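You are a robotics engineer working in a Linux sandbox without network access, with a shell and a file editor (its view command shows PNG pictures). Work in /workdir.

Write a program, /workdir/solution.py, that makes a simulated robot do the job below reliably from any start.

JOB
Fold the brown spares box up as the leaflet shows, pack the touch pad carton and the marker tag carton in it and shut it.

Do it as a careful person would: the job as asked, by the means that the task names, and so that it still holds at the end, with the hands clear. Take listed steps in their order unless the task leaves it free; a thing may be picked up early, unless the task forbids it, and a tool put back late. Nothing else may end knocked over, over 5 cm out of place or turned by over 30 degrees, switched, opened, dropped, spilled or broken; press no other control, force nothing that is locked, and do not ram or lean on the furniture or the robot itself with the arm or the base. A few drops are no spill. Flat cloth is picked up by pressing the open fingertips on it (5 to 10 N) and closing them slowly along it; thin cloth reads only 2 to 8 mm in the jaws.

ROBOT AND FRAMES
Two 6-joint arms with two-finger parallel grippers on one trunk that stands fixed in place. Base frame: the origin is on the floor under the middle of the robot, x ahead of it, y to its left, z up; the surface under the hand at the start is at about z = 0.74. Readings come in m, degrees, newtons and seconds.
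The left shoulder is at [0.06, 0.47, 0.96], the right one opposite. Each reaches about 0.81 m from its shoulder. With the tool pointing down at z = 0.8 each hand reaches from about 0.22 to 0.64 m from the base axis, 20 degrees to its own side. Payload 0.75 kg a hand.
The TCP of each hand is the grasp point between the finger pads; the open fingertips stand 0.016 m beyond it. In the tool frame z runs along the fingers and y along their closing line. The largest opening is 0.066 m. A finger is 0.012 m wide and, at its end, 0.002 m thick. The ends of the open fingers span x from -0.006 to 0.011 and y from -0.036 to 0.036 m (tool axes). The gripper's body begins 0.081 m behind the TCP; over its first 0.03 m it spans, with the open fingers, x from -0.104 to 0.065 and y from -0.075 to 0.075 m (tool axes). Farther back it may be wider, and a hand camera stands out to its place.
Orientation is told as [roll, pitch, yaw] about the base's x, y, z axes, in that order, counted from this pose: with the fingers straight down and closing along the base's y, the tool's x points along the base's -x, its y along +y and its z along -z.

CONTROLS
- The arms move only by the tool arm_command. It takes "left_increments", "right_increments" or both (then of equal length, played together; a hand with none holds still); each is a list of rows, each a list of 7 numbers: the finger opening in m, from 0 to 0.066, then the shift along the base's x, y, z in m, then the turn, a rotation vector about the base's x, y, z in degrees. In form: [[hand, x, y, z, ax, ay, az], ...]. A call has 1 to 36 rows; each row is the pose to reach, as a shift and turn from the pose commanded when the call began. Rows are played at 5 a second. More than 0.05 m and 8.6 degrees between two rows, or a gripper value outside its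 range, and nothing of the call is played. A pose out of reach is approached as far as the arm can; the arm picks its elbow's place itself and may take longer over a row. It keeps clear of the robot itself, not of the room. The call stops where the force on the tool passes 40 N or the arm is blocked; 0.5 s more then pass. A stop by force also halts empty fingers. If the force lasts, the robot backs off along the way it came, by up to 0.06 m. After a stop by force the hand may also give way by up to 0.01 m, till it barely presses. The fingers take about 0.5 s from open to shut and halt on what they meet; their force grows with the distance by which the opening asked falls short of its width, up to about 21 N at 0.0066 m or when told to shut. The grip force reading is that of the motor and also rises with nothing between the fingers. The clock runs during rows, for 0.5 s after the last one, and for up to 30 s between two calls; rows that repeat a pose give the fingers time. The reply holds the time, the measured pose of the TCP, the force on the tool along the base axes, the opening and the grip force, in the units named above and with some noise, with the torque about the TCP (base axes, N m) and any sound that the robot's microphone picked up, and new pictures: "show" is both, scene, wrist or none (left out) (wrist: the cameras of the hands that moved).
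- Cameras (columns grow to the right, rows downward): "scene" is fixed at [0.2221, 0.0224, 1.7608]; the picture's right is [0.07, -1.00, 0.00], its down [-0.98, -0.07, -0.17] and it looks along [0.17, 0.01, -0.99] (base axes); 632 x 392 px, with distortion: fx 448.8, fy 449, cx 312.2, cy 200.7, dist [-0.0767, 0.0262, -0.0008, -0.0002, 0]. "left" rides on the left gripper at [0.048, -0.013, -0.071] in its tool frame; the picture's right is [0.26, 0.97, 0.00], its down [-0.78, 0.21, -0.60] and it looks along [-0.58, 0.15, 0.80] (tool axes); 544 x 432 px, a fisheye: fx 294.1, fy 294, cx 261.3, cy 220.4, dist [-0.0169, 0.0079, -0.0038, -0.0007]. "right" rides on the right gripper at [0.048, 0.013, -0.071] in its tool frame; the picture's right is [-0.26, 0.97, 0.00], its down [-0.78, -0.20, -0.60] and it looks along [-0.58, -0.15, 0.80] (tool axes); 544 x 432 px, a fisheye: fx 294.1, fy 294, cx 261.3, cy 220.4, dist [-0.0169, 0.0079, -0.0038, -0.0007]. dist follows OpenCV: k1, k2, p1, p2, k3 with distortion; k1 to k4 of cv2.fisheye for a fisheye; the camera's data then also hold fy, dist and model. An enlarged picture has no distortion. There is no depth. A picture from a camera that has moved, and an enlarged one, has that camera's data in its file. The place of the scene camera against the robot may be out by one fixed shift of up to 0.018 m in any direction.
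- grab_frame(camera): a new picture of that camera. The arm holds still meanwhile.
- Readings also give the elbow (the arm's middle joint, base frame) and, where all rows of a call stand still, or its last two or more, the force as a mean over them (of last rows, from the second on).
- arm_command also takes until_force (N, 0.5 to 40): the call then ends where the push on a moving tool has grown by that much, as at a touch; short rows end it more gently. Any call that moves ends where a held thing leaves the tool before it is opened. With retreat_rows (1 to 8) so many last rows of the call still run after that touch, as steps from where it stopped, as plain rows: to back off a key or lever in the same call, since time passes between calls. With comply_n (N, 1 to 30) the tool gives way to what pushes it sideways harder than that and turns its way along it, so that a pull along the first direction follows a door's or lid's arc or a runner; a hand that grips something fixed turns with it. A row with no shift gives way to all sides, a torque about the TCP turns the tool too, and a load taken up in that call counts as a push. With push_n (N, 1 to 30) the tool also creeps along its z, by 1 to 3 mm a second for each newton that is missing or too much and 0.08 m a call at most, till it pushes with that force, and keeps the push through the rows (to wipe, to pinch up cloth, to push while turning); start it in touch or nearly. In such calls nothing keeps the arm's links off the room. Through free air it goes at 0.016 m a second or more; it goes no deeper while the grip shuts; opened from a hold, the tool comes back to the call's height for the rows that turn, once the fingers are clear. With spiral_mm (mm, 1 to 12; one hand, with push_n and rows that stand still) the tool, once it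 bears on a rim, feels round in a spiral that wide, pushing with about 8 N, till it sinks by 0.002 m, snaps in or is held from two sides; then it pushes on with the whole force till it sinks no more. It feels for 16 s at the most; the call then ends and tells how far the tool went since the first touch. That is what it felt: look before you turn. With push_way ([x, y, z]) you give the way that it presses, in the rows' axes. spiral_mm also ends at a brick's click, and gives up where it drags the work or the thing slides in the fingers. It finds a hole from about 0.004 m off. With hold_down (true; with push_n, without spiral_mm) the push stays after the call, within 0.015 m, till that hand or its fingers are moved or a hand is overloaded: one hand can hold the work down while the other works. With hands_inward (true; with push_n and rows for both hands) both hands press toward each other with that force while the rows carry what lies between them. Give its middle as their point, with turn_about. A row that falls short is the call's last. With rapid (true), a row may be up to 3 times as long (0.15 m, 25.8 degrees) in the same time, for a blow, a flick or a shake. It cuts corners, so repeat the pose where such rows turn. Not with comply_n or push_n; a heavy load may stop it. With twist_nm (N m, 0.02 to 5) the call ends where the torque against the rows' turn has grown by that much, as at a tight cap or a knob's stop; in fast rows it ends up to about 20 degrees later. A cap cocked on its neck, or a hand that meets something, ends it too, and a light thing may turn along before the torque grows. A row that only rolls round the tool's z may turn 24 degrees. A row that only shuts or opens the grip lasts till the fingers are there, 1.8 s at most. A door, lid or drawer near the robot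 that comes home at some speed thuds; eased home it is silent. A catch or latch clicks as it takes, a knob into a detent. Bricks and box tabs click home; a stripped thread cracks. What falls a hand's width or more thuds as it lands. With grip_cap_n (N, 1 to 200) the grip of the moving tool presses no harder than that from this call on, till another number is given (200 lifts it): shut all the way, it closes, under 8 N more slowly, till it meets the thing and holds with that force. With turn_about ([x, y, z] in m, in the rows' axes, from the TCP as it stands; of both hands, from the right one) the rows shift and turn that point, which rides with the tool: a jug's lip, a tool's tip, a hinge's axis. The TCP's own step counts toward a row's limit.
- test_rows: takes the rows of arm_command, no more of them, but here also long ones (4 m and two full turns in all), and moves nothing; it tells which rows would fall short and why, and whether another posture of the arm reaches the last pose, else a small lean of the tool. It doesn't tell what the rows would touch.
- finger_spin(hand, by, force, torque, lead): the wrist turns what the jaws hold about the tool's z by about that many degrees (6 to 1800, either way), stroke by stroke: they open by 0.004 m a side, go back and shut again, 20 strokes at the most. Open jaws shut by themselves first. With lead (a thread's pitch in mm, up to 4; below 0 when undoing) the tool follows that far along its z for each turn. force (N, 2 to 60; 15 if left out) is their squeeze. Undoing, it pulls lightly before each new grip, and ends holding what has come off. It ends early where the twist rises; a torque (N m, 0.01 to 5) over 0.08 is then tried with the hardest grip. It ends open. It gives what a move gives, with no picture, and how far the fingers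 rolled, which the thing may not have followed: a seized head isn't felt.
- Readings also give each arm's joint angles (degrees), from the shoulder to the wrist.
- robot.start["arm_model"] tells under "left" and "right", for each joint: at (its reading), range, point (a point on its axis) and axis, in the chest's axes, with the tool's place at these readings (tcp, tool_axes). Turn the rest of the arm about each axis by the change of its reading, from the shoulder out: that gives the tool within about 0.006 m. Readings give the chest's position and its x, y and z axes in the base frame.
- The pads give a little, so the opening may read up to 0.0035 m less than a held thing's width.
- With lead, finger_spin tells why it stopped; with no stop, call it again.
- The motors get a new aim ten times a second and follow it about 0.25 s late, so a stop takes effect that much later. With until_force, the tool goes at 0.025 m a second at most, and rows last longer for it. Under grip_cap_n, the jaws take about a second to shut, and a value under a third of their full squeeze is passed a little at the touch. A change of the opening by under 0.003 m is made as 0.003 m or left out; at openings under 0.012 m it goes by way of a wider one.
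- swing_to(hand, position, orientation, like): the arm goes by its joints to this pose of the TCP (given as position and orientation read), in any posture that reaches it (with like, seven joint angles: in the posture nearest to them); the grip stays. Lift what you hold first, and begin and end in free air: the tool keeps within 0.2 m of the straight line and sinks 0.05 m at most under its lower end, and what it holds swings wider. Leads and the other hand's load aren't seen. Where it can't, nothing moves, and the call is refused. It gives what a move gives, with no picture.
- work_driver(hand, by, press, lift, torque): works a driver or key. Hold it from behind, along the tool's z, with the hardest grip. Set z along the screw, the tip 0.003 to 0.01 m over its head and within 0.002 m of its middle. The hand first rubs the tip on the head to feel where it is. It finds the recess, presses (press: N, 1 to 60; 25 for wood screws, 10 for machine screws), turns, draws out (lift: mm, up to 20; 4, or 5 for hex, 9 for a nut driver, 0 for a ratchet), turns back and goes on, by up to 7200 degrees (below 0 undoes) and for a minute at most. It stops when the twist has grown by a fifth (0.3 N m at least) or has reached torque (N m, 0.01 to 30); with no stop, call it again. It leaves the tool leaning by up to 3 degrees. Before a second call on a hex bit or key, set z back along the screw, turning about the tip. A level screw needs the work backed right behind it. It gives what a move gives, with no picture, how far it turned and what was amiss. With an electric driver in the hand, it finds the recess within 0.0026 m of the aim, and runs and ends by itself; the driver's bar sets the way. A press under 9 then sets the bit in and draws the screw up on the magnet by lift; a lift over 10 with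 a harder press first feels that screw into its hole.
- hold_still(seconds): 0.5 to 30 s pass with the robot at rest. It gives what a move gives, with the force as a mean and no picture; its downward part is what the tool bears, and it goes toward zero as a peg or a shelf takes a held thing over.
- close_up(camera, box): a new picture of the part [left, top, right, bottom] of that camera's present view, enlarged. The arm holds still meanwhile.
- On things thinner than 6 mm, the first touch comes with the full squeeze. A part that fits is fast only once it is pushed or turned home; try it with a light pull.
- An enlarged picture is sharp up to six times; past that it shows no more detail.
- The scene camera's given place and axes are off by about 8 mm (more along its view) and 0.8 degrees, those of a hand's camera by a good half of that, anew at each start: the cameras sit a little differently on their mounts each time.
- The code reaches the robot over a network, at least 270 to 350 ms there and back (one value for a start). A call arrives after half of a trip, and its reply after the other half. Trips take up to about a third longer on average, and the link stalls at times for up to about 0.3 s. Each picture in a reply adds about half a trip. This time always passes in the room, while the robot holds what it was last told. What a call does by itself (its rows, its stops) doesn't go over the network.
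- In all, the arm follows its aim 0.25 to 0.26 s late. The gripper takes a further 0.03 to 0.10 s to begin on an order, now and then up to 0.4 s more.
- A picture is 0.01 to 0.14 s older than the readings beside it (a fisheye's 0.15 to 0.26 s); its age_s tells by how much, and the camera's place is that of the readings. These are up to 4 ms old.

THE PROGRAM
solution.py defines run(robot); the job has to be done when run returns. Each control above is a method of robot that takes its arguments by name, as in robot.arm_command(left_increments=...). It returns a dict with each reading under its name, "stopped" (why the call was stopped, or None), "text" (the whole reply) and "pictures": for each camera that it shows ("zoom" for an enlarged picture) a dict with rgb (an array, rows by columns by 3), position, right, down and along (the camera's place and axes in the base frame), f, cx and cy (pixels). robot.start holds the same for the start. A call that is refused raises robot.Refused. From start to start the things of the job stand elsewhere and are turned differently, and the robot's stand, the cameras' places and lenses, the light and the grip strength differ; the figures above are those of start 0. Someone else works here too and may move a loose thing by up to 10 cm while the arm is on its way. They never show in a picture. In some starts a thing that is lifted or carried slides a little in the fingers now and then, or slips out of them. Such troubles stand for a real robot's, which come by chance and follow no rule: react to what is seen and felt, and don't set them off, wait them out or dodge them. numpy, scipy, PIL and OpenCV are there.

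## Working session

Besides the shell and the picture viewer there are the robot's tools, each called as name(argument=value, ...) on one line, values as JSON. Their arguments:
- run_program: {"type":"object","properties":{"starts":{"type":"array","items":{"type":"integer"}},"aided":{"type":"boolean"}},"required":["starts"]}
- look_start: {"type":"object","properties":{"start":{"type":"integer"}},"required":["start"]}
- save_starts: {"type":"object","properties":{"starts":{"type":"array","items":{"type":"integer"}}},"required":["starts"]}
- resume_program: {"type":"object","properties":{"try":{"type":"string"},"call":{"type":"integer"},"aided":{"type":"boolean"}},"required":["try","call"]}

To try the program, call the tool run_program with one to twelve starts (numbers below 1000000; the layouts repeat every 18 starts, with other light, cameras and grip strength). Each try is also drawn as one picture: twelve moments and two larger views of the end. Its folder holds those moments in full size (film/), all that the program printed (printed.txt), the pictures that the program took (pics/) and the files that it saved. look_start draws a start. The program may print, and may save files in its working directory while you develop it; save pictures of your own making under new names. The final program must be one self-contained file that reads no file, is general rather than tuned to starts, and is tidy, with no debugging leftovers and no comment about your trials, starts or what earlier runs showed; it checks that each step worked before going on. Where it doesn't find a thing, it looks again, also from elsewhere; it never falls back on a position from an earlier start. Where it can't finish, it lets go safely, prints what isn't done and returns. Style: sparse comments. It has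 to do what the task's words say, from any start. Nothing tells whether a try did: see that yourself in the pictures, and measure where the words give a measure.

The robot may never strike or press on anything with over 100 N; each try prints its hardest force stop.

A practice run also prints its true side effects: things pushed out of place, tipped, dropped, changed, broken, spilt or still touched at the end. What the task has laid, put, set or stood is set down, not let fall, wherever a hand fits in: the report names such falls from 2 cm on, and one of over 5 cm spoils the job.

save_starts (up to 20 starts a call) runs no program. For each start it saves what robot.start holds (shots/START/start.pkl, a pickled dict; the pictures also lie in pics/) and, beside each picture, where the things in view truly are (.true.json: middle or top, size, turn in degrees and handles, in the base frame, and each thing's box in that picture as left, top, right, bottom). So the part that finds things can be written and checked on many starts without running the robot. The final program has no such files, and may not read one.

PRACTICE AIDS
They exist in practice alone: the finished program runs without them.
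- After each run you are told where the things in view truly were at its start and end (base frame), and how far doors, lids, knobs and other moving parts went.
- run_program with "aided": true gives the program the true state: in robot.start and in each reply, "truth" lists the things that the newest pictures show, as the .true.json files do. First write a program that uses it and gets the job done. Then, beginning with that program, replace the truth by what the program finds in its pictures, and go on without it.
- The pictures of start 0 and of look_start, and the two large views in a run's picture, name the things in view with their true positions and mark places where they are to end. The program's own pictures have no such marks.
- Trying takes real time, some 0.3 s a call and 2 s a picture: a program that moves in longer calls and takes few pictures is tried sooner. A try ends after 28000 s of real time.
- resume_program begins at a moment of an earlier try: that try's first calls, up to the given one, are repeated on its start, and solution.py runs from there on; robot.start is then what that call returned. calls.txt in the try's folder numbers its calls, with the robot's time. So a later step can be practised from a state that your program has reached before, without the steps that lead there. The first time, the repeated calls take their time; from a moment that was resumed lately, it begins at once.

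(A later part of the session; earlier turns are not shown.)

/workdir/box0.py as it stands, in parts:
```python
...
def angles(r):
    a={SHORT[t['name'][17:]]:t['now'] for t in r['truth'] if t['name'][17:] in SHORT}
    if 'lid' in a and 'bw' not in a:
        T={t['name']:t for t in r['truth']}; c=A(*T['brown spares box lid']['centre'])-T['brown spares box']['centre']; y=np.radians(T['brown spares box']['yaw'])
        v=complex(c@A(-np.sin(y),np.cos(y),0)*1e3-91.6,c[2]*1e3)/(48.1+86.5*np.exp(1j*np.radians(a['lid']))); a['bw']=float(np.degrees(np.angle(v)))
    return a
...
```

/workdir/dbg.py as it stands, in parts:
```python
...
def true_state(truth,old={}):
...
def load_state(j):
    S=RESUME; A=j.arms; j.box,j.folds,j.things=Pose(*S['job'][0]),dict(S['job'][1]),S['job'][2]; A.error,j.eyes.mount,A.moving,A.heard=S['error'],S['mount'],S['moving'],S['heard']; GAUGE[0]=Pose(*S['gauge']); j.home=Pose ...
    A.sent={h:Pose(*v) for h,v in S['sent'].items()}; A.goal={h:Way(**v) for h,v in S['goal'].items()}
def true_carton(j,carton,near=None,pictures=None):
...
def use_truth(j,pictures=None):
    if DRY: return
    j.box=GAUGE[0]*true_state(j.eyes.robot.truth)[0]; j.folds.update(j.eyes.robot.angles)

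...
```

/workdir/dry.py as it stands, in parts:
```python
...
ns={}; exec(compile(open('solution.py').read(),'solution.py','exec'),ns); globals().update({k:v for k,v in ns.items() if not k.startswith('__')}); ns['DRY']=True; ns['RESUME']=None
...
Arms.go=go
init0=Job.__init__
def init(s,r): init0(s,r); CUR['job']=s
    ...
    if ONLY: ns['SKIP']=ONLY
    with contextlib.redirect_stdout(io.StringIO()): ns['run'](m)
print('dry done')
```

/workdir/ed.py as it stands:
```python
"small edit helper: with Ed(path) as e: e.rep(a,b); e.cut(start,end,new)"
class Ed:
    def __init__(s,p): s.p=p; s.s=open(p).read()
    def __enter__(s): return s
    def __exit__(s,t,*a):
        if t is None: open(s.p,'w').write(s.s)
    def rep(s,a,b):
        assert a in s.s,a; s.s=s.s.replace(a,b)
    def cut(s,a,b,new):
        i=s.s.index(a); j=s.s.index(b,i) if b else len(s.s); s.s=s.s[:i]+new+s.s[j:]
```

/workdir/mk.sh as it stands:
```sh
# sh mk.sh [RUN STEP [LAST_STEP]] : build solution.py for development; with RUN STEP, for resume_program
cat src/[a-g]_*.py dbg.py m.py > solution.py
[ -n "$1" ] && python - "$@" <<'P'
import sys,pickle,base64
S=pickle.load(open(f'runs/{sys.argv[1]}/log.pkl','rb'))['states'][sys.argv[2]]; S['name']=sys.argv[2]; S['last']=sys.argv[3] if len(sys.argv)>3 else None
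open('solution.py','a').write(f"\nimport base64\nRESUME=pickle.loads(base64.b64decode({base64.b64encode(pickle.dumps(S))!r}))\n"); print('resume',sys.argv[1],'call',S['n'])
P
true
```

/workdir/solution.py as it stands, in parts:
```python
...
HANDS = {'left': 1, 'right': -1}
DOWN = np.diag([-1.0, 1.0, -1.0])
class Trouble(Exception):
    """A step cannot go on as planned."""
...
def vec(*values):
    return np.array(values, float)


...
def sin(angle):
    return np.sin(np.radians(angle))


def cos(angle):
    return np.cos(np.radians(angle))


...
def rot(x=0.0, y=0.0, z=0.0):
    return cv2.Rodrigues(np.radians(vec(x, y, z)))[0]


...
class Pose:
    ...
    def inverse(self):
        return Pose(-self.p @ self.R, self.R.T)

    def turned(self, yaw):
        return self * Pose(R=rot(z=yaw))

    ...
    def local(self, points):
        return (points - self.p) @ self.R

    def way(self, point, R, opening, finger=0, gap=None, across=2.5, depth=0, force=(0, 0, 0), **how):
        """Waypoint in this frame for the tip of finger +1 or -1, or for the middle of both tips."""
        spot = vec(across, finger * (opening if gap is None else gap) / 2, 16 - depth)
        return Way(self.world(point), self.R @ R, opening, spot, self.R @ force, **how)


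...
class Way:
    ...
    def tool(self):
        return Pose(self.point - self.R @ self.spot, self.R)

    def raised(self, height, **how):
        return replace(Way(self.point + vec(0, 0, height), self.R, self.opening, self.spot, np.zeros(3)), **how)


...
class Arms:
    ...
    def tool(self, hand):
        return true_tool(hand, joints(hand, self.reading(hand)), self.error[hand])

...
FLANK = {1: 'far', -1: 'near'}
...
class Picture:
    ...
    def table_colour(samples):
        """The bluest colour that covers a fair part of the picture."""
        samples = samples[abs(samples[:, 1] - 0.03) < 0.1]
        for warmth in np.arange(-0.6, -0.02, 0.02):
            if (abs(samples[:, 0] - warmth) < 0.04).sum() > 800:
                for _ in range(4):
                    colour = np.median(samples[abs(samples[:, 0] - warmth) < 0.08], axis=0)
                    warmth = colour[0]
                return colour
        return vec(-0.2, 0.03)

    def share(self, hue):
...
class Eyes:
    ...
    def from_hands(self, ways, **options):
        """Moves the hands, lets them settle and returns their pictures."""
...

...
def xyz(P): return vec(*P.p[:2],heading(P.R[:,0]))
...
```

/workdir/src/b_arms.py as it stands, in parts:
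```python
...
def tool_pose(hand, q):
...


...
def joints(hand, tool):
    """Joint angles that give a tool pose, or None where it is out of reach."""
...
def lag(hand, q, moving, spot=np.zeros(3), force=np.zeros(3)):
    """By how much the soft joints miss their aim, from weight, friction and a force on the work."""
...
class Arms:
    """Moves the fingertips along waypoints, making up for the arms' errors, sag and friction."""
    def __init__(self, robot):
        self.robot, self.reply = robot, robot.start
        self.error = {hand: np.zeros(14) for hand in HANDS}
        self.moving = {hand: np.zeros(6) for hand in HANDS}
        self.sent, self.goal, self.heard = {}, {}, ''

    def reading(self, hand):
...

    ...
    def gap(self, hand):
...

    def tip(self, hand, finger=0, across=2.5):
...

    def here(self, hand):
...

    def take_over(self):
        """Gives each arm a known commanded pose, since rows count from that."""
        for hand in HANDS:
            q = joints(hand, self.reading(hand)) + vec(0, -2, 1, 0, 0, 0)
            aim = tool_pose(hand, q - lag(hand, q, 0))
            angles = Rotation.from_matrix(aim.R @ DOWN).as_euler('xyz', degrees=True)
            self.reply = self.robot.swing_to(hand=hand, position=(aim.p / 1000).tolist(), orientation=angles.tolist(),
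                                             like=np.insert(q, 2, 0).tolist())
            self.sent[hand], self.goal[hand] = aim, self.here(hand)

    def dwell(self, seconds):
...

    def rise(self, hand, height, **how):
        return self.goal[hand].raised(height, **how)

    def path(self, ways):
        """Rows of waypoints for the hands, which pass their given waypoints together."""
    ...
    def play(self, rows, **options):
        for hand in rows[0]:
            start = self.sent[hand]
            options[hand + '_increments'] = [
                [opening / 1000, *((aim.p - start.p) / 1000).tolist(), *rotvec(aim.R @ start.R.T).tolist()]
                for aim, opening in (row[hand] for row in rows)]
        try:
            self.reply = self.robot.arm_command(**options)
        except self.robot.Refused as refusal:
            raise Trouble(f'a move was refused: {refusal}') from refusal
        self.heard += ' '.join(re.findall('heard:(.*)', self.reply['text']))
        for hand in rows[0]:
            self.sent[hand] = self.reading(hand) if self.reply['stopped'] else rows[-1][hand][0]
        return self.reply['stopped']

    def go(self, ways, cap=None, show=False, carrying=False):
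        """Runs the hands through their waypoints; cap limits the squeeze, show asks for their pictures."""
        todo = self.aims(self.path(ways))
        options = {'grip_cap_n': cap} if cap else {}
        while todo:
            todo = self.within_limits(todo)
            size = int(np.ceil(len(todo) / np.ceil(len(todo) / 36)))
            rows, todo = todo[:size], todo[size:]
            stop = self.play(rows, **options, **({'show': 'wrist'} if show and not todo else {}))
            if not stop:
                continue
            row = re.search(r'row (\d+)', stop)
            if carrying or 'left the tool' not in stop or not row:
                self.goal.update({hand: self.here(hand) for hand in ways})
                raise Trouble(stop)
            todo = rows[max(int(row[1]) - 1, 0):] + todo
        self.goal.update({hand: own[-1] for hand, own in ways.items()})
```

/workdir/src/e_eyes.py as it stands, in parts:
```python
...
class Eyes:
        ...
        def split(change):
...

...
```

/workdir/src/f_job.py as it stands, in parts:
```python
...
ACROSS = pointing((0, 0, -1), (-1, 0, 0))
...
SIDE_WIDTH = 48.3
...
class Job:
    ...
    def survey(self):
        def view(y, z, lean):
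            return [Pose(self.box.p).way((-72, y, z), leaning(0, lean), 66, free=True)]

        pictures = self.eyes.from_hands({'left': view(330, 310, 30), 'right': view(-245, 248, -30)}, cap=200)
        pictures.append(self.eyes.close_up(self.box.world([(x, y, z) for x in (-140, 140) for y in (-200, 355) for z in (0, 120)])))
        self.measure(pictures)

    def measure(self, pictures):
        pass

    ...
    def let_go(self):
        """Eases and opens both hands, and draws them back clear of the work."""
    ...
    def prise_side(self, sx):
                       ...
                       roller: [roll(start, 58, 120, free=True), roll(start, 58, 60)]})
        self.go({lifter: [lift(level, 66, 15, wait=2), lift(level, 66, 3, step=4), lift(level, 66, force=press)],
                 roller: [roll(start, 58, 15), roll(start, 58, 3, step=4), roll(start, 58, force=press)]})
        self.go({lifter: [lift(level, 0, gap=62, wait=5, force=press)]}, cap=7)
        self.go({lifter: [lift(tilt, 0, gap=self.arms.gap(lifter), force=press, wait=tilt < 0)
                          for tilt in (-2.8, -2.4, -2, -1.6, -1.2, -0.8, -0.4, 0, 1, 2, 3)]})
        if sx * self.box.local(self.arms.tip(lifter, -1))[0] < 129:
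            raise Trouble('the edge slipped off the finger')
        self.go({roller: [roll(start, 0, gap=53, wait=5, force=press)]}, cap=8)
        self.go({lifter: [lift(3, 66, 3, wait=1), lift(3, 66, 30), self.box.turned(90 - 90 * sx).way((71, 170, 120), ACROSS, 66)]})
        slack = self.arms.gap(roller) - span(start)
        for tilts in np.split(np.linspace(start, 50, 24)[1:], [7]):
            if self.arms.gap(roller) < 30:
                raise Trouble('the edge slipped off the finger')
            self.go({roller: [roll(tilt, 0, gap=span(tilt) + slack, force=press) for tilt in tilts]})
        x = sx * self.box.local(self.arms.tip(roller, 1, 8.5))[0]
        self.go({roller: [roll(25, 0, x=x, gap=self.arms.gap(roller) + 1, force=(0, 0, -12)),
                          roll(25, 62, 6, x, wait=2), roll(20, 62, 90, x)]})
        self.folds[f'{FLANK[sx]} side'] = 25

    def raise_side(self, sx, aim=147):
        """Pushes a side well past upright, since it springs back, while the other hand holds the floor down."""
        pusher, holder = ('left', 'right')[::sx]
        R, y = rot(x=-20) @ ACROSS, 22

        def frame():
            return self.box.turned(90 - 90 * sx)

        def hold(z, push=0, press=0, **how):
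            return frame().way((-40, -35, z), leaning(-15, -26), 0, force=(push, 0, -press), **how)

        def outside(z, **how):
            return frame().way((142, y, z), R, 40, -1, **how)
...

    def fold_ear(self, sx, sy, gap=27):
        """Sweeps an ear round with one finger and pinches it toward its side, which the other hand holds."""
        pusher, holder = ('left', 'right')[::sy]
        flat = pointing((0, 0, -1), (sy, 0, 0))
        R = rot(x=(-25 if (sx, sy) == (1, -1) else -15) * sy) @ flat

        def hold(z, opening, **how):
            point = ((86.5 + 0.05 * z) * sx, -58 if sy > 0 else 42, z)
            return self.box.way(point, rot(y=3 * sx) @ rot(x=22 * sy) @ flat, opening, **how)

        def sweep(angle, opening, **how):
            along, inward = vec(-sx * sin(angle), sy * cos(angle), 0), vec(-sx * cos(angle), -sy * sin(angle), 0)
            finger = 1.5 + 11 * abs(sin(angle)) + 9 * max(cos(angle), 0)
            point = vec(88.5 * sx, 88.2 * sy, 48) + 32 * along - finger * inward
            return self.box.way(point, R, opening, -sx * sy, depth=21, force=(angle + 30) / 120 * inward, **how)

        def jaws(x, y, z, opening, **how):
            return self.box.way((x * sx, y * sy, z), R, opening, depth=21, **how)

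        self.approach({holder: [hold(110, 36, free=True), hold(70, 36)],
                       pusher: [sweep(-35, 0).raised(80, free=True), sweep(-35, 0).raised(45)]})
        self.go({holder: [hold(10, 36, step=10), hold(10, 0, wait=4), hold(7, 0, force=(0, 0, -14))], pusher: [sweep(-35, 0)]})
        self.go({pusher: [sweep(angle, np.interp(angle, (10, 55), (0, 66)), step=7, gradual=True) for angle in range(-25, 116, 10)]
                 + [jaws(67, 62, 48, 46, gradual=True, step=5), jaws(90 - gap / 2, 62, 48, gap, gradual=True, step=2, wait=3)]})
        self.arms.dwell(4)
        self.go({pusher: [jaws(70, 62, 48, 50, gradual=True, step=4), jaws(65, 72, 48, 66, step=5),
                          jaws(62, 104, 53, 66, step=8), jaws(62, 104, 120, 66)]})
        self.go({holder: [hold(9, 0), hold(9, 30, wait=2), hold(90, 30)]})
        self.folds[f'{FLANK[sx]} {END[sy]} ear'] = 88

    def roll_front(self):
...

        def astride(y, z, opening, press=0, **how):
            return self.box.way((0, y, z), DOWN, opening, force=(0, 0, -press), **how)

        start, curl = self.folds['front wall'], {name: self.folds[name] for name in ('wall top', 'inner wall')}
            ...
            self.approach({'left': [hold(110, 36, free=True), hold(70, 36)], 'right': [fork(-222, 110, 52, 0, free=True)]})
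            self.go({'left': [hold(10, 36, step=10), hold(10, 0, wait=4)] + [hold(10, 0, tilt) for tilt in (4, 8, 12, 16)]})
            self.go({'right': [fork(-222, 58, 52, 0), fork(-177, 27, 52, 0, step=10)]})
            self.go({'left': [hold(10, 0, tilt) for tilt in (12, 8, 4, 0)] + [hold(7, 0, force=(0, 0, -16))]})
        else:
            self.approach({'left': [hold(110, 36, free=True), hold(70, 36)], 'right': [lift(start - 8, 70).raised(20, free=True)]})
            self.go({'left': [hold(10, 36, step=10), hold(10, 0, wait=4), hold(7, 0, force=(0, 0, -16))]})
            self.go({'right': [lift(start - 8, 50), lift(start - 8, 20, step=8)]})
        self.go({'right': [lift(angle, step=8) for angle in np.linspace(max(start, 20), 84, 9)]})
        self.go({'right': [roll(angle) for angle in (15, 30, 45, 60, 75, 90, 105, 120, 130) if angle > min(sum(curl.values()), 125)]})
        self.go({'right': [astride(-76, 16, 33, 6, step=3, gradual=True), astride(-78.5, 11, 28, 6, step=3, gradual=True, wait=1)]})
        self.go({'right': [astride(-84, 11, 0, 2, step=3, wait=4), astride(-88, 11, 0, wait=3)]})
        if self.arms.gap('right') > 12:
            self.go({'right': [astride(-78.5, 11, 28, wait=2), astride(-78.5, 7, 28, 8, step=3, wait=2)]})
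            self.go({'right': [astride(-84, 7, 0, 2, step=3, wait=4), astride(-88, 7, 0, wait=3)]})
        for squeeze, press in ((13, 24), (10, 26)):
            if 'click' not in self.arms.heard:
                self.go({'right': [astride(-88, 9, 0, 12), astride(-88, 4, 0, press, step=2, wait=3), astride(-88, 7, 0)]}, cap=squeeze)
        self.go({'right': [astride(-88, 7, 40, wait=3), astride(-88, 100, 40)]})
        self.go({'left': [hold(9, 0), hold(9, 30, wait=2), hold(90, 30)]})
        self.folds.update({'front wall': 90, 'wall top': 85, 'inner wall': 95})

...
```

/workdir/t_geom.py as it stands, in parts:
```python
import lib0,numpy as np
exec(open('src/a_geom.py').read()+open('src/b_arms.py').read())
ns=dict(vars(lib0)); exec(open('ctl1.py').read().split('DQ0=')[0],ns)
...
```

```bash
cd /workdir; python - <<'E'
from ed import Ed
with Ed('src/b_arms.py') as e:
    e.rep("""        self.sent, self.goal, self.heard = {}, {}, ''
""","""        self.sent, self.asked, self.goal = {}, {}, {}
        self.heard, self.unsure = '', True
""")
    e.rep("""        \"\"\"Gives each arm a known commanded pose, since rows count from that.\"\"\"
""","""        \"\"\"Gives each arm, in free air, a known commanded pose, since rows count from that.\"\"\"
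""")
    e.rep("""            self.sent[hand], self.goal[hand] = aim, self.here(hand)
""","""            self.sent[hand], self.asked[hand], self.goal[hand] = aim, (aim, self.gap(hand)), self.here(hand)
        self.unsure = False
""")
    e.rep("""    def rise(self, hand, height, **how):
        return self.goal[hand].raised(height, **how)

""","")
    e.rep("""        for hand in rows[0]:
            self.sent[hand] = self.reading(hand) if self.reply['stopped'] else rows[-1][hand][0]
        return self.reply['stopped']
""","""        self.asked.update(rows[-1])
        self.sent.update({hand: aim for hand, (aim, _) in rows[-1].items()})
        if self.reply['stopped']:
            self.unsure = True
            for hand in HANDS:
                # A stop sets the command of both arms to where they are, and they sag from there.
                q = joints(hand, self.reading(hand))
                self.sent[hand] = tool_pose(hand, q - lag(hand, q, 1))
        return self.reply['stopped']
""")
    e.rep("""                self.goal.update({hand: self.here(hand) for hand in ways})
                raise Trouble(stop)
            todo = rows[max(int(row[1]) - 1, 0):] + todo
""","""                self.goal.update({hand: self.here(hand) for hand in HANDS})
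                raise Trouble(stop)
            todo = [{**self.asked, **aims} for aims in rows[max(int(row[1]) - 1, 0):] + todo]
""")
with Ed('src/f_job.py') as e:
    e.rep("""        self.measure(pictures)

""","""        self.measure(pictures)

""")
    e.rep("""        pictures = self.eyes.from_hands({'left': view(330, 310, 30), 'right': view(-245, 248, -30)}, cap=200)
""","""        pictures = self.eyes.from_hands({'left': view(330, 310, 30), 'right': view(-245, 248, -30)}, cap=200)
        if self.arms.unsure:
            self.arms.take_over()
""")
    e.rep("def fold_ear(self, sx, sy, gap=27):","def fold_ear(self, sx, sy, gap=24):")
    e.rep("""        self.go({pusher: [jaws(70, 62, 48, 50, gradual=True, step=4), jaws(65, 72, 48, 66, step=5),
                          jaws(62, 104, 53, 66, step=8), jaws(62, 104, 120, 66)]})
""","""        self.go({pusher: [jaws(69, 62, 48, 48, gradual=True, step=4)] + [sweep(angle, 66, step=7, gradual=True) for angle in (115, 100, 85, 70)]
                 + [sweep(70, 66).raised(70)]})
""")
    e.rep("""    def raise_side(self, sx, aim=147):
""","""    def raise_side(self, sx, further=0):
""")
    e.rep("""        R, y = rot(x=-20) @ ACROSS, 22
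""","""        R, y, aim = rot(x=-20) @ ACROSS, 22, 148 - 3 * sx + further
""")
with Ed('dbg.py') as e:
    e.rep("A.sent={h:Pose(*v) for h,v in S['sent'].items()};","A.sent={h:Pose(*v) for h,v in S['sent'].items()}; A.asked={h:(P,66) for h,P in A.sent.items()}; A.unsure=False;")
E
cat > x.py <<'E'

def trial(self, sx, cap, bias, down):
    lifter, roller = ('left', 'right')[::sx]
    press, level, start = (0, 0, -20), -3.2, -1.5; rp=(-bias,0,-down)
    def lift(tilt, opening, z=2, **how):
        return self.box.turned(90 - 90 * sx).way((72.5, 68, z), rot(y=-tilt) @ ACROSS, opening, 1, **how)
    def roll(tilt, opening, z=2, x=81, **how):
        R = rot(y=-tilt) @ rot(x=np.interp(tilt, (3, 22), (25, 8))) @ ACROSS
        return self.box.turned(90 - 90 * sx).way((x, -68, z), R, opening, 1, across=8.5, **how)
    def edge(angle, tilt):
        return vec(5.5 + SIDE_WIDTH * cos(angle), SIDE_WIDTH * sin(angle) - 3) @ rot(z=tilt)[:2, :2]
    def span(tilt):
        return edge(brentq(lambda angle: edge(angle, tilt)[1] - edge(8, start)[1], -12, tilt + 46), tilt)[0]
    def st(): return 'a%.1f o%.1f g%.1f Ax%.1f'%(self.arms.robot.angles[FLANK[sx]+' side'],self.arms.gap(roller),self.arms.reply[roller+'_grip_force'],sx*(GAUGE[0]*true_state(self.arms.robot.truth)[0]).local(self.arms.tip(roller,1,8.5))[0])
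    self.go({lifter: [lift(level, 66, 60)], roller: [roll(start, 58, 60)]} if self.arms.tip(lifter)[2]<900 else {lifter: [lift(level, 66, 120, free=True), lift(level, 66, 60)], roller: [roll(start, 58, 120, free=True), roll(start, 58, 60)]},cap=200)
    self.go({lifter: [lift(level, 66, 15, wait=2), lift(level, 66, 3, step=4), lift(level, 66, force=press)],
             roller: [roll(start, 58, 15), roll(start, 58, 3, step=4), roll(start, 58, force=(0,0,-down))]})
    self.go({lifter: [lift(level, 0, gap=62, wait=5, force=press)]}, cap=7)
    self.go({lifter: [lift(tilt, 0, gap=self.arms.gap(lifter), force=press, wait=tilt < 0) for tilt in (-2.8, -2.4, -2, -1.6, -1.2, -0.8, -0.4, 0, 1, 2, 3)]})
    out=[st()]
    self.go({roller: [roll(start, 0, gap=53, wait=5, force=rp)]}, cap=cap)
    self.go({lifter: [lift(3, 66, 3, wait=1), lift(3, 66, 30), self.box.turned(90 - 90 * sx).way((71, 170, 120), ACROSS, 66)]})
    out+=[st()]
    slack = self.arms.gap(roller) - span(start)
    self.go({roller: [roll(tilt, 0, gap=span(tilt) + slack, force=rp) for tilt in np.linspace(start,8,5)[1:]]}); out+=[st()]
    self.arms.dwell(3); out+=[st()]
    self.go({roller: [roll(0, 0, gap=span(0) + slack, force=rp),roll(0,62,gap=58,wait=2),roll(0,62,60)]})
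    print(cap,bias,down,' | '.join(out)); use_truth(self)
def main(robot):
    j=JOB[0]=Job(robot); load_state(j)
    for a in [(8,0,20),(8,4,20),(11,0,20),(11,4,20),(8,-2,20),(11,-2,20),(13,6,22),(8,0,20)]:
        try: trial(j,1,*a)
        except Trouble as t: print(a,t); j.let_go(); use_truth(j)
E
sh mk.sh 049_start9 prise+1; cat x.py >> solution.py
```

```text
resume 049_start9 call 23
```

resume_program(try="049_start9", call=23, aided=true)

```text
start 9: the program ran to its end; ended at 288 s after 72 calls; force stops 0; side effects: none; picture: runs/050_start9/film.png
truly, at the start (base frame, m): brown spares box middle [0.418, -0.004, 0.741], turned 13.0 degrees; touch pad carton middle [0.392, -0.257, 0.749], turned -103.0 degrees; brown spares box inside top [0.418, -0.002, 0.743], turned 13.0 degrees; marker tag carton middle [0.531, -0.261, 0.749], turned 109.0 degrees; brown spares box left side middle [0.31, -0.028, 0.741], turned to 0.0 degrees (shut 90.0, open 0.0); brown spares box left back ear middle [0.285, 0.084, 0.741], turned to 0.0 degrees (shut 90.0, open 0.0); brown spares box back wall middle [0.392, 0.109, 0.741], turned to -0.0 degrees (shut 90.0, open 0.0); brown spares box left front ear middle [0.336, -0.143, 0.741], turned to -0.0 degrees (shut 90.0, open 0.0); brown spares box front wall middle [0.443, -0.117, 0.741], turned to -0.0 degrees (shut 90.0, open 0.0); brown spares box right side middle [0.526, 0.021, 0.741], turned to 0.0 degrees (shut 90.0, open 0.0); brown spares box wall top middle [0.45, -0.143, 0.741], turned to -0.0 degrees (shut 90.0, open 0.0); brown spares box right back ear middle [0.5, 0.133, 0.741], turned to 0.0 degrees (shut 90.0, open 0.0); brown spares box inner wall middle [0.455, -0.17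, 0.741], turned to 0.0 degrees (shut 90.0, open 0.0); brown spares box left lid wing middle [0.269, 0.198, 0.741], turned to 0.0 degrees (shut 90.0, open 0.0); brown spares box lid middle [0.368, 0.217, 0.741], turned to 0.0 degrees (shut 90.0, open 0.0); brown spares box right front ear middle [0.552, -0.094, 0.741], turned to -0.0 degrees (shut 90.0, open 0.0)
truly, at the end (base frame, m): brown spares box middle [0.381, 0.034, 0.742], turned -2.0 degrees; touch pad carton middle [0.392, -0.257, 0.749], turned -103.0 degrees; brown spares box inside top [0.381, 0.035, 0.743], turned -2.0 degrees; marker tag carton middle [0.531, -0.261, 0.749], turned 109.0 degrees; brown spares box right front ear middle [0.487, -0.087, 0.747], turned to 0.0 degrees (shut 90.0, open 0.0); brown spares box right side middle [0.491, 0.03, 0.747], turned to 13.8 degrees (shut 90.0, open 0.0); brown spares box right back ear middle [0.494, 0.145, 0.747], turned to 0.1 degrees (shut 90.0, open 0.0); brown spares box front wall middle [0.377, -0.082, 0.742], turned to 0.1 degrees (shut 90.0, open 0.0); brown spares box right lid wing middle [0.489, 0.26, 0.742], turned to 0.3 degrees (shut 90.0, open 0.0); brown spares box wall top middle [0.376, -0.11, 0.742], turned to -0.0 degrees (shut 90.0, open 0.0); brown spares box lid middle [0.388, 0.26, 0.741], turned to 0.0 degrees (shut 90.0, open 0.0); brown spares box back wall middle [0.385, 0.149, 0.742], turned to -0.0 degrees (shut 90.0, open 0.0); brown spares box inner wall middle [0.375, -0.136, 0.742], turned to -0.0 degrees (shut 90.0, open 0.0); brown spares box lid flap middle [0.392, 0.366, 0.742], turned to 0.1 degrees (shut 90.0, open 0.0); brown spares box left lid wing middle [0.288, 0.266, 0.742], turned to 0.2 degrees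 (shut 90.0, open 0.0); brown spares box left back ear middle [0.274, 0.152, 0.742], turned to 0.2 degrees (shut 90.0, open 0.0)
truly, parts that move: brown spares box left side turns from 90 (shut) to 0 (open) degrees: 0 at the start, 0 to 0.2 on the way, 0.2 at the end; brown spares box left back ear turns from 90 (shut) to 0 (open) degrees: 0 at the start, 0 to 0.2 on the way, 0.2 at the end; brown spares box back wall turns from 90 (shut) to 0 (open) degrees: -0 at the start, -0 to 0.2 on the way, -0 at the end; brown spares box left front ear turns from 90 (shut) to 0 (open) degrees: -0 at the start, -0 to -0 on the way, 0 at the end; brown spares box front wall turns from 90 (shut) to 0 (open) degrees: -0 at the start, -0 to 0.1 on the way, 0.1 at the end; brown spares box right side turns from 90 (shut) to 0 (open) degrees: 0 at the start, 0 to 30.8 on the way, 13.8 at the end; brown spares box wall top turns from 90 (shut) to 0 (open) degrees: -0 at the start, -0 to -0 on the way, -0 at the end; brown spares box right back ear turns from 90 (shut) to 0 (open) degrees: 0 at the start, 0 to 0.2 on the way, 0.1 at the end
8 0 20 a7.3 o58.2 g1.5 Ax82.2 | a7.3 o51.1 g7.7 Ax81.7 | a15.5 o51.0 g6.7 Ax81.9 | a15.5 o50.8 g5.9 Ax82.0
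8 4 20 a10.1 o58.4 g0.6 Ax82.2 | a10.1 o50.5 g6.9 Ax82.0 | a20.0 o50.1 g6.9 Ax82.1 | a20.0 o50.1 g7.0 Ax82.0
11 0 20 a14.1 o58.7 g1.6 Ax81.0 | a14.3 o50.7 g9.5 Ax81.0 | a24.0 o50.1 g9.6 Ax81.4 | a24.1 o50.0 g9.3 Ax81.4
11 4 20 a16.9 o58.5 g1.0 Ax80.8 | a17.3 o49.3 g9.9 Ax81.1 | a27.5 o48.6 g9.5 Ax81.0 | a27.6 o48.4 g9.9 Ax81.2
8 -2 20 a18.8 o58.9 g1.1 Ax80.9 | a18.9 o49.3 g7.4 Ax80.7 | a27.9 o48.9 g5.7 Ax81.0 | a28.2 o48.7 g7.8 Ax81.0
11 -2 20 a20.3 o58.2 g1.8 Ax82.6 | a20.9 o45.5 g8.3 Ax84.1 | a29.9 o42.6 g9.4 Ax86.4 | a30.0 o42.6 g9.2 Ax86.5
13 6 22 a20.9 o58.1 g1.9 Ax83.4 | a21.2 o42.6 g12.5 Ax86.1 | a30.2 o42.0 g13.1 Ax86.7 | a30.2 o42.0 g13.1 Ax86.9
8 0 20 a20.8 o58.7 g1.9 Ax81.4 | a21.1 o47.9 g7.2 Ax81.1 | a30.7 o47.2 g7.3 Ax81.5 | a30.8 o47.2 g6.9 Ax81.4
```

```bash
cd /workdir; python - <<'E'
from ed import Ed
with Ed('src/f_job.py') as e:
    e.rep("press, level, start = (0, 0, -20), -3.2, -1.5","press, lean_in, level, start = (0, 0, -21), (-3.5, 0, -21), -3.2, -1.5")
    e.rep("self.go({lifter: [lift(level, 0, gap=62, wait=5, force=press)]}, cap=7)","self.go({lifter: [lift(level, 0, gap=62, wait=5, force=lean_in)]}, cap=8)")
    e.rep("gap=self.arms.gap(lifter), force=press, wait=tilt < 0)","gap=self.arms.gap(lifter), force=lean_in, wait=tilt < 0)")
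    e.rep("0, 1, 2, 3)]})","0, 1, 2, 3.5)]})")
    e.rep("self.go({roller: [roll(start, 0, gap=53, wait=5, force=press)]}, cap=8)","self.go({roller: [roll(start, 0, gap=53, wait=5, force=lean_in)]}, cap=10)")
    e.rep("gap=span(tilt) + slack, force=press)","gap=span(tilt) + slack, force=lean_in)")
E
sh mk.sh 049_start9 prise+1 'ear-1-1'
```

```text
resume 049_start9 call 23
```

resume_program(try="049_start9", call=23, aided=true)

```text
start 9: the program ran to its end; ended at 371 s after 76 calls; force stops 0; side effects: none; picture: runs/051_start9/film.png
truly, at the start (base frame, m): brown spares box middle [0.418, -0.004, 0.741], turned 13.0 degrees; touch pad carton middle [0.392, -0.257, 0.749], turned -103.0 degrees; brown spares box inside top [0.418, -0.002, 0.743], turned 13.0 degrees; marker tag carton middle [0.531, -0.261, 0.749], turned 109.0 degrees; brown spares box left side middle [0.31, -0.028, 0.741], turned to 0.0 degrees (shut 90.0, open 0.0); brown spares box left back ear middle [0.285, 0.084, 0.741], turned to 0.0 degrees (shut 90.0, open 0.0); brown spares box back wall middle [0.392, 0.109, 0.741], turned to -0.0 degrees (shut 90.0, open 0.0); brown spares box left front ear middle [0.336, -0.143, 0.741], turned to -0.0 degrees (shut 90.0, open 0.0); brown spares box front wall middle [0.443, -0.117, 0.741], turned to -0.0 degrees (shut 90.0, open 0.0); brown spares box right side middle [0.526, 0.021, 0.741], turned to 0.0 degrees (shut 90.0, open 0.0); brown spares box wall top middle [0.45, -0.143, 0.741], turned to -0.0 degrees (shut 90.0, open 0.0); brown spares box right back ear middle [0.5, 0.133, 0.741], turned to 0.0 degrees (shut 90.0, open 0.0); brown spares box inner wall middle [0.455, -0.17, 0.741], turned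 to 0.0 degrees (shut 90.0, open 0.0); brown spares box left lid wing middle [0.269, 0.198, 0.741], turned to 0.0 degrees (shut 90.0, open 0.0); brown spares box lid middle [0.368, 0.217, 0.741], turned to 0.0 degrees (shut 90.0, open 0.0); brown spares box right front ear middle [0.552, -0.094, 0.741], turned to -0.0 degrees (shut 90.0, open 0.0)
truly, at the end (base frame, m): brown spares box middle [0.403, 0.024, 0.741], turned 0.0 degrees; touch pad carton middle [0.392, -0.257, 0.749], turned -103.0 degrees; brown spares box inside top [0.403, 0.026, 0.743], turned 0.0 degrees; marker tag carton middle [0.531, -0.261, 0.749], turned 109.0 degrees; brown spares box inner wall middle [0.404, -0.146, 0.742], turned to -0.0 degrees (shut 90.0, open 0.0); brown spares box left front ear middle [0.345, -0.064, 0.767], turned to 90.2 degrees (shut 90.0, open 0.0); brown spares box wall top middle [0.404, -0.119, 0.742], turned to -0.0 degrees (shut 90.0, open 0.0); brown spares box front wall middle [0.404, -0.091, 0.742], turned to 0.1 degrees (shut 90.0, open 0.0); brown spares box right front ear middle [0.462, -0.062, 0.767], turned to 91.9 degrees (shut 90.0, open 0.0); brown spares box lid flap middle [0.4, 0.357, 0.742], turned to 0.1 degrees (shut 90.0, open 0.0); tennis ball middle [0.458, -0.449, 0.777], turned -122.0 degrees; brown spares box left lid wing middle [0.3, 0.253, 0.742], turned to 0.2 degrees (shut 90.0, open 0.0); brown spares box left side middle [0.315, 0.024, 0.766], turned to 87.0 degrees (shut 90.0, open 0.0); brown spares box lid middle [0.401, 0.251, 0.742], turned to -0.1 degrees (shut 90.0, open 0.0); small black dish middle [0.458, -0.449, 0.75], turned -122.0 degrees; brown spares box right lid wing middle [0.502, 0.255, 0.742], turned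 to 0.1 degrees (shut 90.0, open 0.0)
truly, parts that move: brown spares box left side turns from 90 (shut) to 0 (open) degrees: 0 at the start, 0 to 153.4 on the way, 87 at the end; brown spares box left back ear turns from 90 (shut) to 0 (open) degrees: 0 at the start, -53.8 to 154.4 on the way, 90.2 at the end; brown spares box back wall turns from 90 (shut) to 0 (open) degrees: -0 at the start, -0 to 0.3 on the way, 0.1 at the end; brown spares box left front ear turns from 90 (shut) to 0 (open) degrees: -0 at the start, -53.9 to 154.2 on the way, 90.2 at the end; brown spares box front wall turns from 90 (shut) to 0 (open) degrees: -0 at the start, -0 to 0.3 on the way, 0.1 at the end; brown spares box right side turns from 90 (shut) to 0 (open) degrees: 0 at the start, 0 to 147.5 on the way, 86.7 at the end; brown spares box wall top turns from 90 (shut) to 0 (open) degrees: -0 at the start, -0 to -0 on the way, -0 at the end; brown spares box right back ear turns from 90 (shut) to 0 (open) degrees: 0 at the start, -30.6 to 154.3 on the way, 89.8 at the end
```

```bash
cd /workdir; grep " prise" runs/051_start9/trace.txt | cut -c1-170; grep "==" runs/051_start9/trace.txt
```

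```text
#24 t93 prise+1 [393.2  31.3  -0. ] L[104.1  65.5  59.4] o65.8 F[ 2 -3  4] R[109.  -62.3  60.6] o57.8 F[1 1 3] 
#25 t96 prise+1 [393.2  31.3  -0. ] L[106.6  69.5   2.1] o64.3 F[-5  3 23] R[111.6 -63.2   4.8] o58.4 F[-10 -10  22] 
#26 t98 prise+1 [394.3  32.3  -0.6] L[105.   69.8   2.3] o59.1 F[-2  4 17] 
#27 t102 prise+1 [394.   32.2  -0.5] L[104.4  70.    5.6] o58.7 F[15 -9 17] Fs=8
#28 t104 prise+1 [393.9  32.1  -0.4] R[107.6 -62.6   4.9] o50.8 F[ 3  0 19] 
#29 t108 prise+1 [393.   31.9   0.1] L[ 71.9 167.4 119.2] o65.7 F[12 -8 -3] 
#30 t110 prise+1 [393.   31.9   0.1] R[106.1 -63.   11.7] o49.8 F[11  8 16] Fs=25
#31 t114 prise+1 [392.1  31.6  -0.1] R[ 99.5 -63.   22.5] o44.2 F[ 4 -1 24] Fs=59
#32 t118 prise+1 [391.3  31.9  -0. ] R[114.7 -61.9 102.7] o62.2 F[ 1  1 -6] Fs=25
#33 t122 prise+1. [391.2  31.8   0. ] L[-69.7 330.3 310.1] o65.7 F[ 9 -2  2] R[ -69.2 -244.2  247.3] o65.9 F[ 7  5 -1] 
== prise+1 #34 [391.2  31.8   0. ] Fs=25
#46 t164 prise-1 [388.5  30.8   0.6] L[-110.1   62.6   63.5] o57.7 F[ 2 -2  5] R[-104.2  -66.5   59.3] o65.9 F[1 2 3] 
#47 t167 prise-1 [388.8  30.2   0.7] L[-111.3   63.4    5.5] o56.8 F[-6 11 28] R[-105.4  -66.8    3. ] o65.7 F[-1 -4 27] 
#48 t169 prise-1 [388.9  29.9   0.7] R[-107.7  -66.3    2.6] o61.0 F[-10 -13  28] 
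#49 t173 prise-1 [389.   29.8   0.7] R[-104.9  -66.4    5.4] o56.3 F[-10 -10  24] Ns=7
#50 t175 prise-1 [389.2  29.8   0.6] L[-107.7   63.3    5.3] o51.0 F[-11  11  24] 
#51 t178 prise-1 [390.2  29.7   0.8] R[ -71.2 -168.1  119.4] o65.9 F[ 6  8 -4] 
#52 t180 prise-1 [390.4  29.5   0.7] L[-106.4   63.6   11.5] o50.5 F[-8  7 23] Ns=22
#53 t184 prise-1 [391.   29.3   0.8] L[-100.5   63.2   22.1] o45.4 F[-11  10  23] Ns=55
#54 t188 prise-1 [394.3  27.7   1.1] L[-117.8   68.1   99.5] o62.0 F[ 4 -5 -6] Ns=25
#55 t193 prise-1. [394.3  27.8   1.1] L[-69.9 335.3 310.7] o65.9 F[ 8 -1  2] R[ -82.1 -240.2  247.6] o65.9 F[8 4 1] 
== prise-1 #56 [394.3  27.8   1.1] Ns=25 Fs=87 FF=-13 FB=-13
== prise+1 #34 [391.2  31.8   0. ] Fs=25
== side+1 #45 [388.5  30.8   0.6] Fs=87 FF=-13 FB=-13
== prise-1 #56 [394.3  27.8   1.1] Ns=25 Fs=87 FF=-13 FB=-13
== side-1 #67 [394.7  28.3   0.9] Ns=90 Fs=87 NF=-26 FF=-13 NB=-26 FB=-13
== ear+1+1 #75 [393.4  27.8   2.1] Ns=90 Fs=87 NF=-26 FF=-13 NB=-26 FB=90
== ear+1-1 #83 [392.   28.3   0.8] Ns=90 Fs=87 NF=-26 FF=92 NB=-26 FB=90
== ear-1+1 #91 [396.3  26.   -1. ] Ns=87 Fs=87 NF=-21 FF=92 NB=90 FB=90
== ear-1-1 #99 [400.   27.4   0.7] Ns=87 Fs=87 NF=90 FF=92 NB=90 FB=90
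```

```bash
cd /workdir; python - <<'E'
from ed import Ed
with Ed('src/f_job.py') as e:
    e.rep("""        def astride(y, z, opening, press=0, **how):
            return self.box.way((0, y, z), DOWN, opening, force=(0, 0, -press), **how)
""","""        def astride(y, z, opening, press=0, lean=0, **how):
            return self.box.way((0, y, z), rot(x=lean) @ DOWN, opening, force=(0, 0, -press), **how)
""")
    e.cut("        self.go({'right': [astride(-84, 11, 0, 2, step=3, wait=4)","        for squeeze, press in","""        for _ in range(4):
            # Rocking the hand lifts the inner wall, whose tabs drag on the floor.
            self.go({'right': [astride(-87, 11, 0, 2, -6, step=3, turn=2, wait=3), astride(-88, 11, 0, 0, 1, turn=1.2, wait=2)]}, cap=CAP)
            if self.arms.gap('right') < 12:
                break
""")
    e.rep("""        self.go({'right': [lift(angle, step=8) for angle in np.linspace(max(start, 20), 84, 9)]})
""","""        self.go({'right': [lift(angle, step=8) for angle in np.linspace(max(start, 20), 84, 9)]})
        seen = self.arms.tool('left') * self.arms.goal['left'].tool().inverse() * self.box; print('follow', xyz(seen), 'belief', xyz(self.box), 'true', xyz(GAUGE[0] * true_state(self.arms.robot.truth)[0]))
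""")
E
sh mk.sh; echo "CAP=200" >> solution.py; python dry.py 11 2>&1 | tail;  sh mk.sh 049_start5 front front; echo "CAP=15" >> solution.py
```

```text
11   let_go:828 l:f+1-table:-9 l:f-1-table:-7 r:f+1-table:-15 r:f-1-table:-18
dry done
resume 049_start5 call 99
```

```bash
cd /workdir; python - <<'E'
from ed import Ed
with Ed('dry.py') as e:
    e.rep("init0=Job.__init__","tool0=Arms.tool; Arms.tool=lambda s,h: s.goal[h].tool() if h in s.goal else tool0(s,h)\ninit0=Job.__init__")
    e.rep("with contextlib.redirect_stdout(io.StringIO()): ns['run'](m)","with contextlib.redirect_stdout(io.StringIO()) as o: ns['run'](m)\n    print(*[l for l in o.getvalue().split('\\n') if 'FAILED' in l or 'trouble' in l])")
E
python dry.py 11 2>&1 | tail
```

```text
11   roll_front:996 r:rail-touch :7
11   roll_front:997 r:rail-touch :7

dry done
```

resume_program(try="049_start5", call=99, aided=true)

```text
start 5: the program ran to its end; ended at 427 s after 16 calls; force stops 0; side effects: none; picture: runs/052_start5/film.png
truly, at the start (base frame, m): brown spares box middle [0.474, -0.013, 0.741], turned 14.0 degrees; touch pad carton middle [0.345, -0.232, 0.749], turned -115.0 degrees; brown spares box inside top [0.473, -0.012, 0.743], turned 14.0 degrees; marker tag carton middle [0.57, -0.271, 0.749], turned -100.0 degrees; tennis ball middle [0.348, -0.36, 0.777], turned -57.0 degrees; small black dish middle [0.348, -0.36, 0.75], turned -57.0 degrees; brown spares box left front ear middle [0.394, -0.154, 0.741], turned to -0.0 degrees (shut 90.0, open 0.0); brown spares box inner wall middle [0.514, -0.179, 0.741], turned to 0.0 degrees (shut 90.0, open 0.0); brown spares box left back ear middle [0.339, 0.072, 0.741], turned to 0.0 degrees (shut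 90.0, open 0.0); brown spares box wall top middle [0.508, -0.152, 0.741], turned to -0.0 degrees (shut 90.0, open 0.0); brown spares box front wall middle [0.501, -0.126, 0.741], turned to -0.0 degrees (shut 90.0, open 0.0); brown spares box left side middle [0.366, -0.04, 0.741], turned to 0.0 degrees (shut 90.0, open 0.0); brown spares box left lid wing middle [0.321, 0.185, 0.741], turned to 0.0 degrees (shut 90.0, open 0.0); brown spares box back wall middle [0.446, 0.099, 0.741], turned to -0.0 degrees (shut 90.0, open 0.0); brown spares box lid middle [0.42, 0.206, 0.741], turned to 0.0 degrees (shut 90.0, open 0.0); brown spares box right front ear middle [0.609, -0.101, 0.741], turned to -0.0 degrees (shut 90.0, open 0.0)
truly, at the end (base frame, m): brown spares box middle [0.404, 0.032, 0.741], turned 2.0 degrees; touch pad carton middle [0.345, -0.232, 0.749], turned -115.0 degrees; brown spares box inside top [0.404, 0.034, 0.743], turned 2.0 degrees; marker tag carton middle [0.57, -0.271, 0.749], turned -100.0 degrees; tennis ball middle [0.348, -0.36, 0.777], turned -57.0 degrees; brown spares box wall top middle [0.407, -0.056, 0.79], turned to 82.4 degrees (shut 90.0, open 0.0); brown spares box front wall middle [0.407, -0.059, 0.766], turned to 89.4 degrees (shut 90.0, open 0.0); small black dish middle [0.348, -0.36, 0.75], turned -57.0 degrees; brown spares box inner wall middle [0.407, -0.052, 0.767], turned to 96.7 degrees (shut 90.0, open 0.0); brown spares box lid flap middle [0.393, 0.364, 0.742], turned to 0.1 degrees (shut 90.0, open 0.0); brown spares box left side middle [0.318, 0.029, 0.766], turned to 89.7 degrees (shut 90.0, open 0.0); brown spares box left lid wing middle [0.296, 0.258, 0.742], turned to 0.1 degrees (shut 90.0, open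 0.0); brown spares box lid middle [0.397, 0.259, 0.742], turned to -0.2 degrees (shut 90.0, open 0.0); brown spares box right lid wing middle [0.497, 0.265, 0.742], turned to 0.2 degrees (shut 90.0, open 0.0); brown spares box right side middle [0.491, 0.035, 0.766], turned to 88.9 degrees (shut 90.0, open 0.0); brown spares box left back ear middle [0.342, 0.118, 0.766], turned to 91.3 degrees (shut 90.0, open 0.0)
truly, parts that move: brown spares box left front ear turns from 90 (shut) to 0 (open) degrees: -0 at the start, -27.9 to 152.2 on the way, 89.6 at the end; brown spares box inner wall turns from 90 (shut) to 0 (open) degrees: 0 at the start, 0 to 109 on the way, 96.7 at the end; brown spares box left back ear turns from 90 (shut) to 0 (open) degrees: 0 at the start, -27.9 to 156.8 on the way, 91.3 at the end; brown spares box wall top turns from 90 (shut) to 0 (open) degrees: -0 at the start, -0 to 98.2 on the way, 82.4 at the end; brown spares box front wall turns from 90 (shut) to 0 (open) degrees: -0 at the start, -0 to 90.5 on the way, 89.4 at the end; brown spares box left side turns from 90 (shut) to 0 (open) degrees: 0 at the start, 0 to 146.5 on the way, 89.7 at the end; brown spares box left lid wing turns from 90 (shut) to 0 (open) degrees: 0 at the start, 0 to 0.1 on the way, 0.1 at the end; brown spares box back wall turns from 90 (shut) to 0 (open) degrees: -0 at the start, -0 to 11.1 on the way, 0.1 at the end
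follow [407.  30.   1.] belief [406.1  29.7   0.6] true [407.9  33.    2.2]
  #111 ['heard: click, click']
```

```bash
cd /workdir; cat runs/052_start5/trace.txt | cut -c1-170
```

```text
#100 t376 front [406.2  29.8   0.6] L[-88.3  35.   71.4] o36.0 F[ 2 -1  4] R[  -0.9 -223.2  109.8] o0.0 F[2 0 3] Ns=87 Fs=86 NF=89 FF=90 NB=92 FB=88
#101 t381 front [405.5  36.2  -0.4] L[-87.1  30.1  25.9] o2.1 F[ 6 -7 -5] tilt14 Ns=89 bw=11
#102 t383 front [405.9  36.4  -0.3] R[   0.9 -184.7   26.7] o0.0 F[-7 -3  4] tilt14 lid=3
#103 t385 front [407.   33.1   2.1] L[-86.3  33.9   9.7] o2.1 F[-7 12 22] tilt2 Ns=92 fw=14 wt=8 iw=6
#104 t389 front [407.9  33.    2.2] R[  -5.  -122.4   74. ] o44.4 F[-7 -6  5] Ns=90 fw=78
#105 t395 front [408.1  32.9   2.3] R[ -2.9 -76.   22.6] o39.5 F[-8 -9  7] Fs=90 FF=92 fw=90 wt=98 iw=30
#106 t397 front [408.1  32.8   2.3] R[ -3.5 -81.6  11.8] o26.9 F[1 0 7] NF=90 iw=58
#107 t401 front [407.3  30.5   1.4] R[ -3.5 -83.6  13.9] o22.0 F[13 16 -4] FF=90 fw=89 wt=95 iw=65
#108 t404 front [407.4  30.    1.4] R[ -3.3 -84.7  15.9] o19.9 F[11 12 -2] wt=89 iw=73
#109 t408 front [407.6  30.2   1.4] R[ -3.2 -86.5  15.8] o16.8 F[10 10 -1] Fs=89 wt=79 iw=89
#110 t413 front [408.5  31.1   1.9] R[ -3.2 -89.8  15.3] o9.5 F[ 4  4 -2] fw=90 wt=70 iw=109
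#111 t415 front [408.3  30.5   1.6] R[ -2.8 -89.9   3.4] o8.8 F[ 6  5 -9] wt=83 iw=98
#112 t418 front [408.3  30.3   1.6] R[ -3.4 -89.2 100.2] o39.9 F[ 1  1 -6] 
#113 t421 front [408.3  30.3   1.6] L[-88.9  37.   89.1] o30.1 F[ 1  0 -6] 
#114 t426 front. [408.2  30.2   1.6] L[-64.6 331.2 309.8] o66.1 F[ 7 -1  1] R[ -80.2 -241.8  247.4] o65.8 F[8 5 2] 
== front #115 [408.2  30.2   1.6] Ns=90 Fs=89 NF=90 FF=90 NB=91 FB=88 fw=89 wt=82 iw=97
```

```bash
cd /workdir; python - <<'E'
from ed import Ed
with Ed('src/f_job.py') as e:
    e.cut("        seen = self.arms.tool('left') * self.arms.goal","        self.go({'right': [roll(angle)","")
    e.rep("astride(-76, 16, 33, 6, step=3, gradual=True), astride(-78.5, 11, 28, 6, step=3","astride(-75, 16, 34, 6, step=3, gradual=True), astride(-77.5, 11, 29, 6, step=3")
    e.rep("""        for _ in range(4):
            # Rocking""","""        for _ in range(6):
            # Rocking""")
    e.rep(", cap=CAP)",")")
E
sh mk.sh 049_start5 front front; python - <<'E'
s=open('/workdir/solution.py').read()
s=s.replace("""        for _ in range(6):
            # Rocking""","""        if start<25: self.go({'right': [astride(-84, 11, 0, 2, step=3, wait=4)]},cap=12); raise Trouble('test')
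        for _ in range(6):
            # Rocking""")
open('/workdir/solution.py','w').write(s)
E
```

```text
resume 049_start5 call 99
```

resume_program(try="049_start5", call=99, aided=true)

```text
start 5: the program ran to its end; ended at 481 s after 38 calls; force stops 2, the hardest at 40 N; side effects: none; picture: runs/053_start5/film.png
truly, at the start (base frame, m): brown spares box middle [0.474, -0.013, 0.741], turned 14.0 degrees; touch pad carton middle [0.345, -0.232, 0.749], turned -115.0 degrees; brown spares box inside top [0.473, -0.012, 0.743], turned 14.0 degrees; marker tag carton middle [0.57, -0.271, 0.749], turned -100.0 degrees; tennis ball middle [0.348, -0.36, 0.777], turned -57.0 degrees; small black dish middle [0.348, -0.36, 0.75], turned -57.0 degrees; brown spares box left front ear middle [0.394, -0.154, 0.741], turned to -0.0 degrees (shut 90.0, open 0.0); brown spares box inner wall middle [0.514, -0.179, 0.741], turned to 0.0 degrees (shut 90.0, open 0.0); brown spares box left back ear middle [0.339, 0.072, 0.741], turned to 0.0 degrees (shut 90.0, open 0.0); brown spares box wall top middle [0.508, -0.152, 0.741], turned to -0.0 degrees (shut 90.0, open 0.0); brown spares box front wall middle [0.501, -0.126, 0.741], turned to -0.0 degrees (shut 90.0, open 0.0); brown spares box left side middle [0.366, -0.04, 0.741], turned to 0.0 degrees (shut 90.0, open 0.0); brown spares box left lid wing middle [0.321, 0.185, 0.741], turned to 0.0 degrees (shut 90.0, open 0.0); brown spares box back wall middle [0.446, 0.099, 0.741], turned to -0.0 degrees (shut 90.0, open 0.0); brown spares box lid middle [0.42, 0.206, 0.741], turned to 0.0 degrees (shut 90.0, open 0.0); brown spares box right front ear middle [0.609, -0.101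, 0.741], turned to -0.0 degrees (shut 90.0, open 0.0)
truly, at the end (base frame, m): brown spares box middle [0.417, 0.112, 0.741], turned 11.0 degrees; touch pad carton middle [0.345, -0.232, 0.749], turned -115.0 degrees; brown spares box inside top [0.416, 0.114, 0.743], turned 11.0 degrees; marker tag carton middle [0.57, -0.271, 0.749], turned -100.0 degrees; tennis ball middle [0.348, -0.36, 0.777], turned -57.0 degrees; brown spares box inner wall middle [0.436, 0.014, 0.801], turned to 31.7 degrees (shut 90.0, open 0.0); brown spares box wall top middle [0.439, -0.005, 0.783], turned to 56.1 degrees (shut 90.0, open 0.0); brown spares box left front ear middle [0.376, 0.014, 0.767], turned to 88.8 degrees (shut 90.0, open 0.0); small black dish middle [0.348, -0.36, 0.75], turned -57.0 degrees; brown spares box front wall middle [0.437, 0.008, 0.761], turned to 52.4 degrees (shut 90.0, open 0.0); brown spares box lid flap middle [0.353, 0.438, 0.742], turned to 0.1 degrees (shut 90.0, open 0.0); brown spares box lid middle [0.373, 0.334, 0.741], turned to -0.0 degrees (shut 90.0, open 0.0); brown spares box left lid wing middle [0.274, 0.318, 0.742], turned to 0.1 degrees (shut 90.0, open 0.0); brown spares box right lid wing middle [0.471, 0.357, 0.742], turned to 0.2 degrees (shut 90.0, open 0.0); brown spares box right front ear middle [0.49, 0.036, 0.766], turned to 89.7 degrees (shut 90.0, open 0.0); brown spares box left side middle [0.33, 0.095, 0.766], turned to 86.6 degrees (shut 90.0, open 0.0)
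truly, parts that move: brown spares box left front ear turns from 90 (shut) to 0 (open) degrees: -0 at the start, -0 to 110.2 on the way, 88.8 at the end; brown spares box inner wall turns from 90 (shut) to 0 (open) degrees: 0 at the start, 0 to 62.1 on the way, 31.7 at the end; brown spares box left back ear turns from 90 (shut) to 0 (open) degrees: 0 at the start, 0 to 91.6 on the way, 91.1 at the end; brown spares box wall top turns from 90 (shut) to 0 (open) degrees: -0 at the start, -0 to 98.3 on the way, 56.1 at the end; brown spares box front wall turns from 90 (shut) to 0 (open) degrees: -0 at the start, -0 to 91.3 on the way, 52.4 at the end; brown spares box left side turns from 90 (shut) to 0 (open) degrees: 0 at the start, 0 to 91.4 on the way, 86.6 at the end; brown spares box left lid wing turns from 90 (shut) to 0 (open) degrees: 0 at the start, 0 to 0.2 on the way, 0.1 at the end; brown spares box back wall turns from 90 (shut) to 0 (open) degrees: -0 at the start, -0 to 10.3 on the way, 0 at the end
  #106 STOP stopped in row 6 (right hand): the held thing left the tool; the commanded pose is now the
  trouble test
  #119 STOP stopped in row 2 (right hand): the force on the tool passed its limit at 40 N (the reading
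  trouble stopped in row 2 (right hand): the force on the tool passed its limit at 40 N (the readings are from after the stop); the commanded pose is now the measured one
== front #124 [414.   68.4   5.7] Ns=87 Fs=88 NF=89 FF=91 NB=91 FB=88 fw=52 wt=56 iw=32
  #132 STOP stopped in row 3 (right hand): the force on the tool passed its limit at 40 N (the reading
  trouble stopped in row 3 (right hand): the force on the tool passed its limit at 40 N (the readings are from after the stop); the commanded pose is now the measured one
== front #137 [421.  109.9  10.7] Ns=87 Fs=89 NF=89 FF=90 NB=91 FB=87 fw=52 wt=56 iw=32
FAILED front
```

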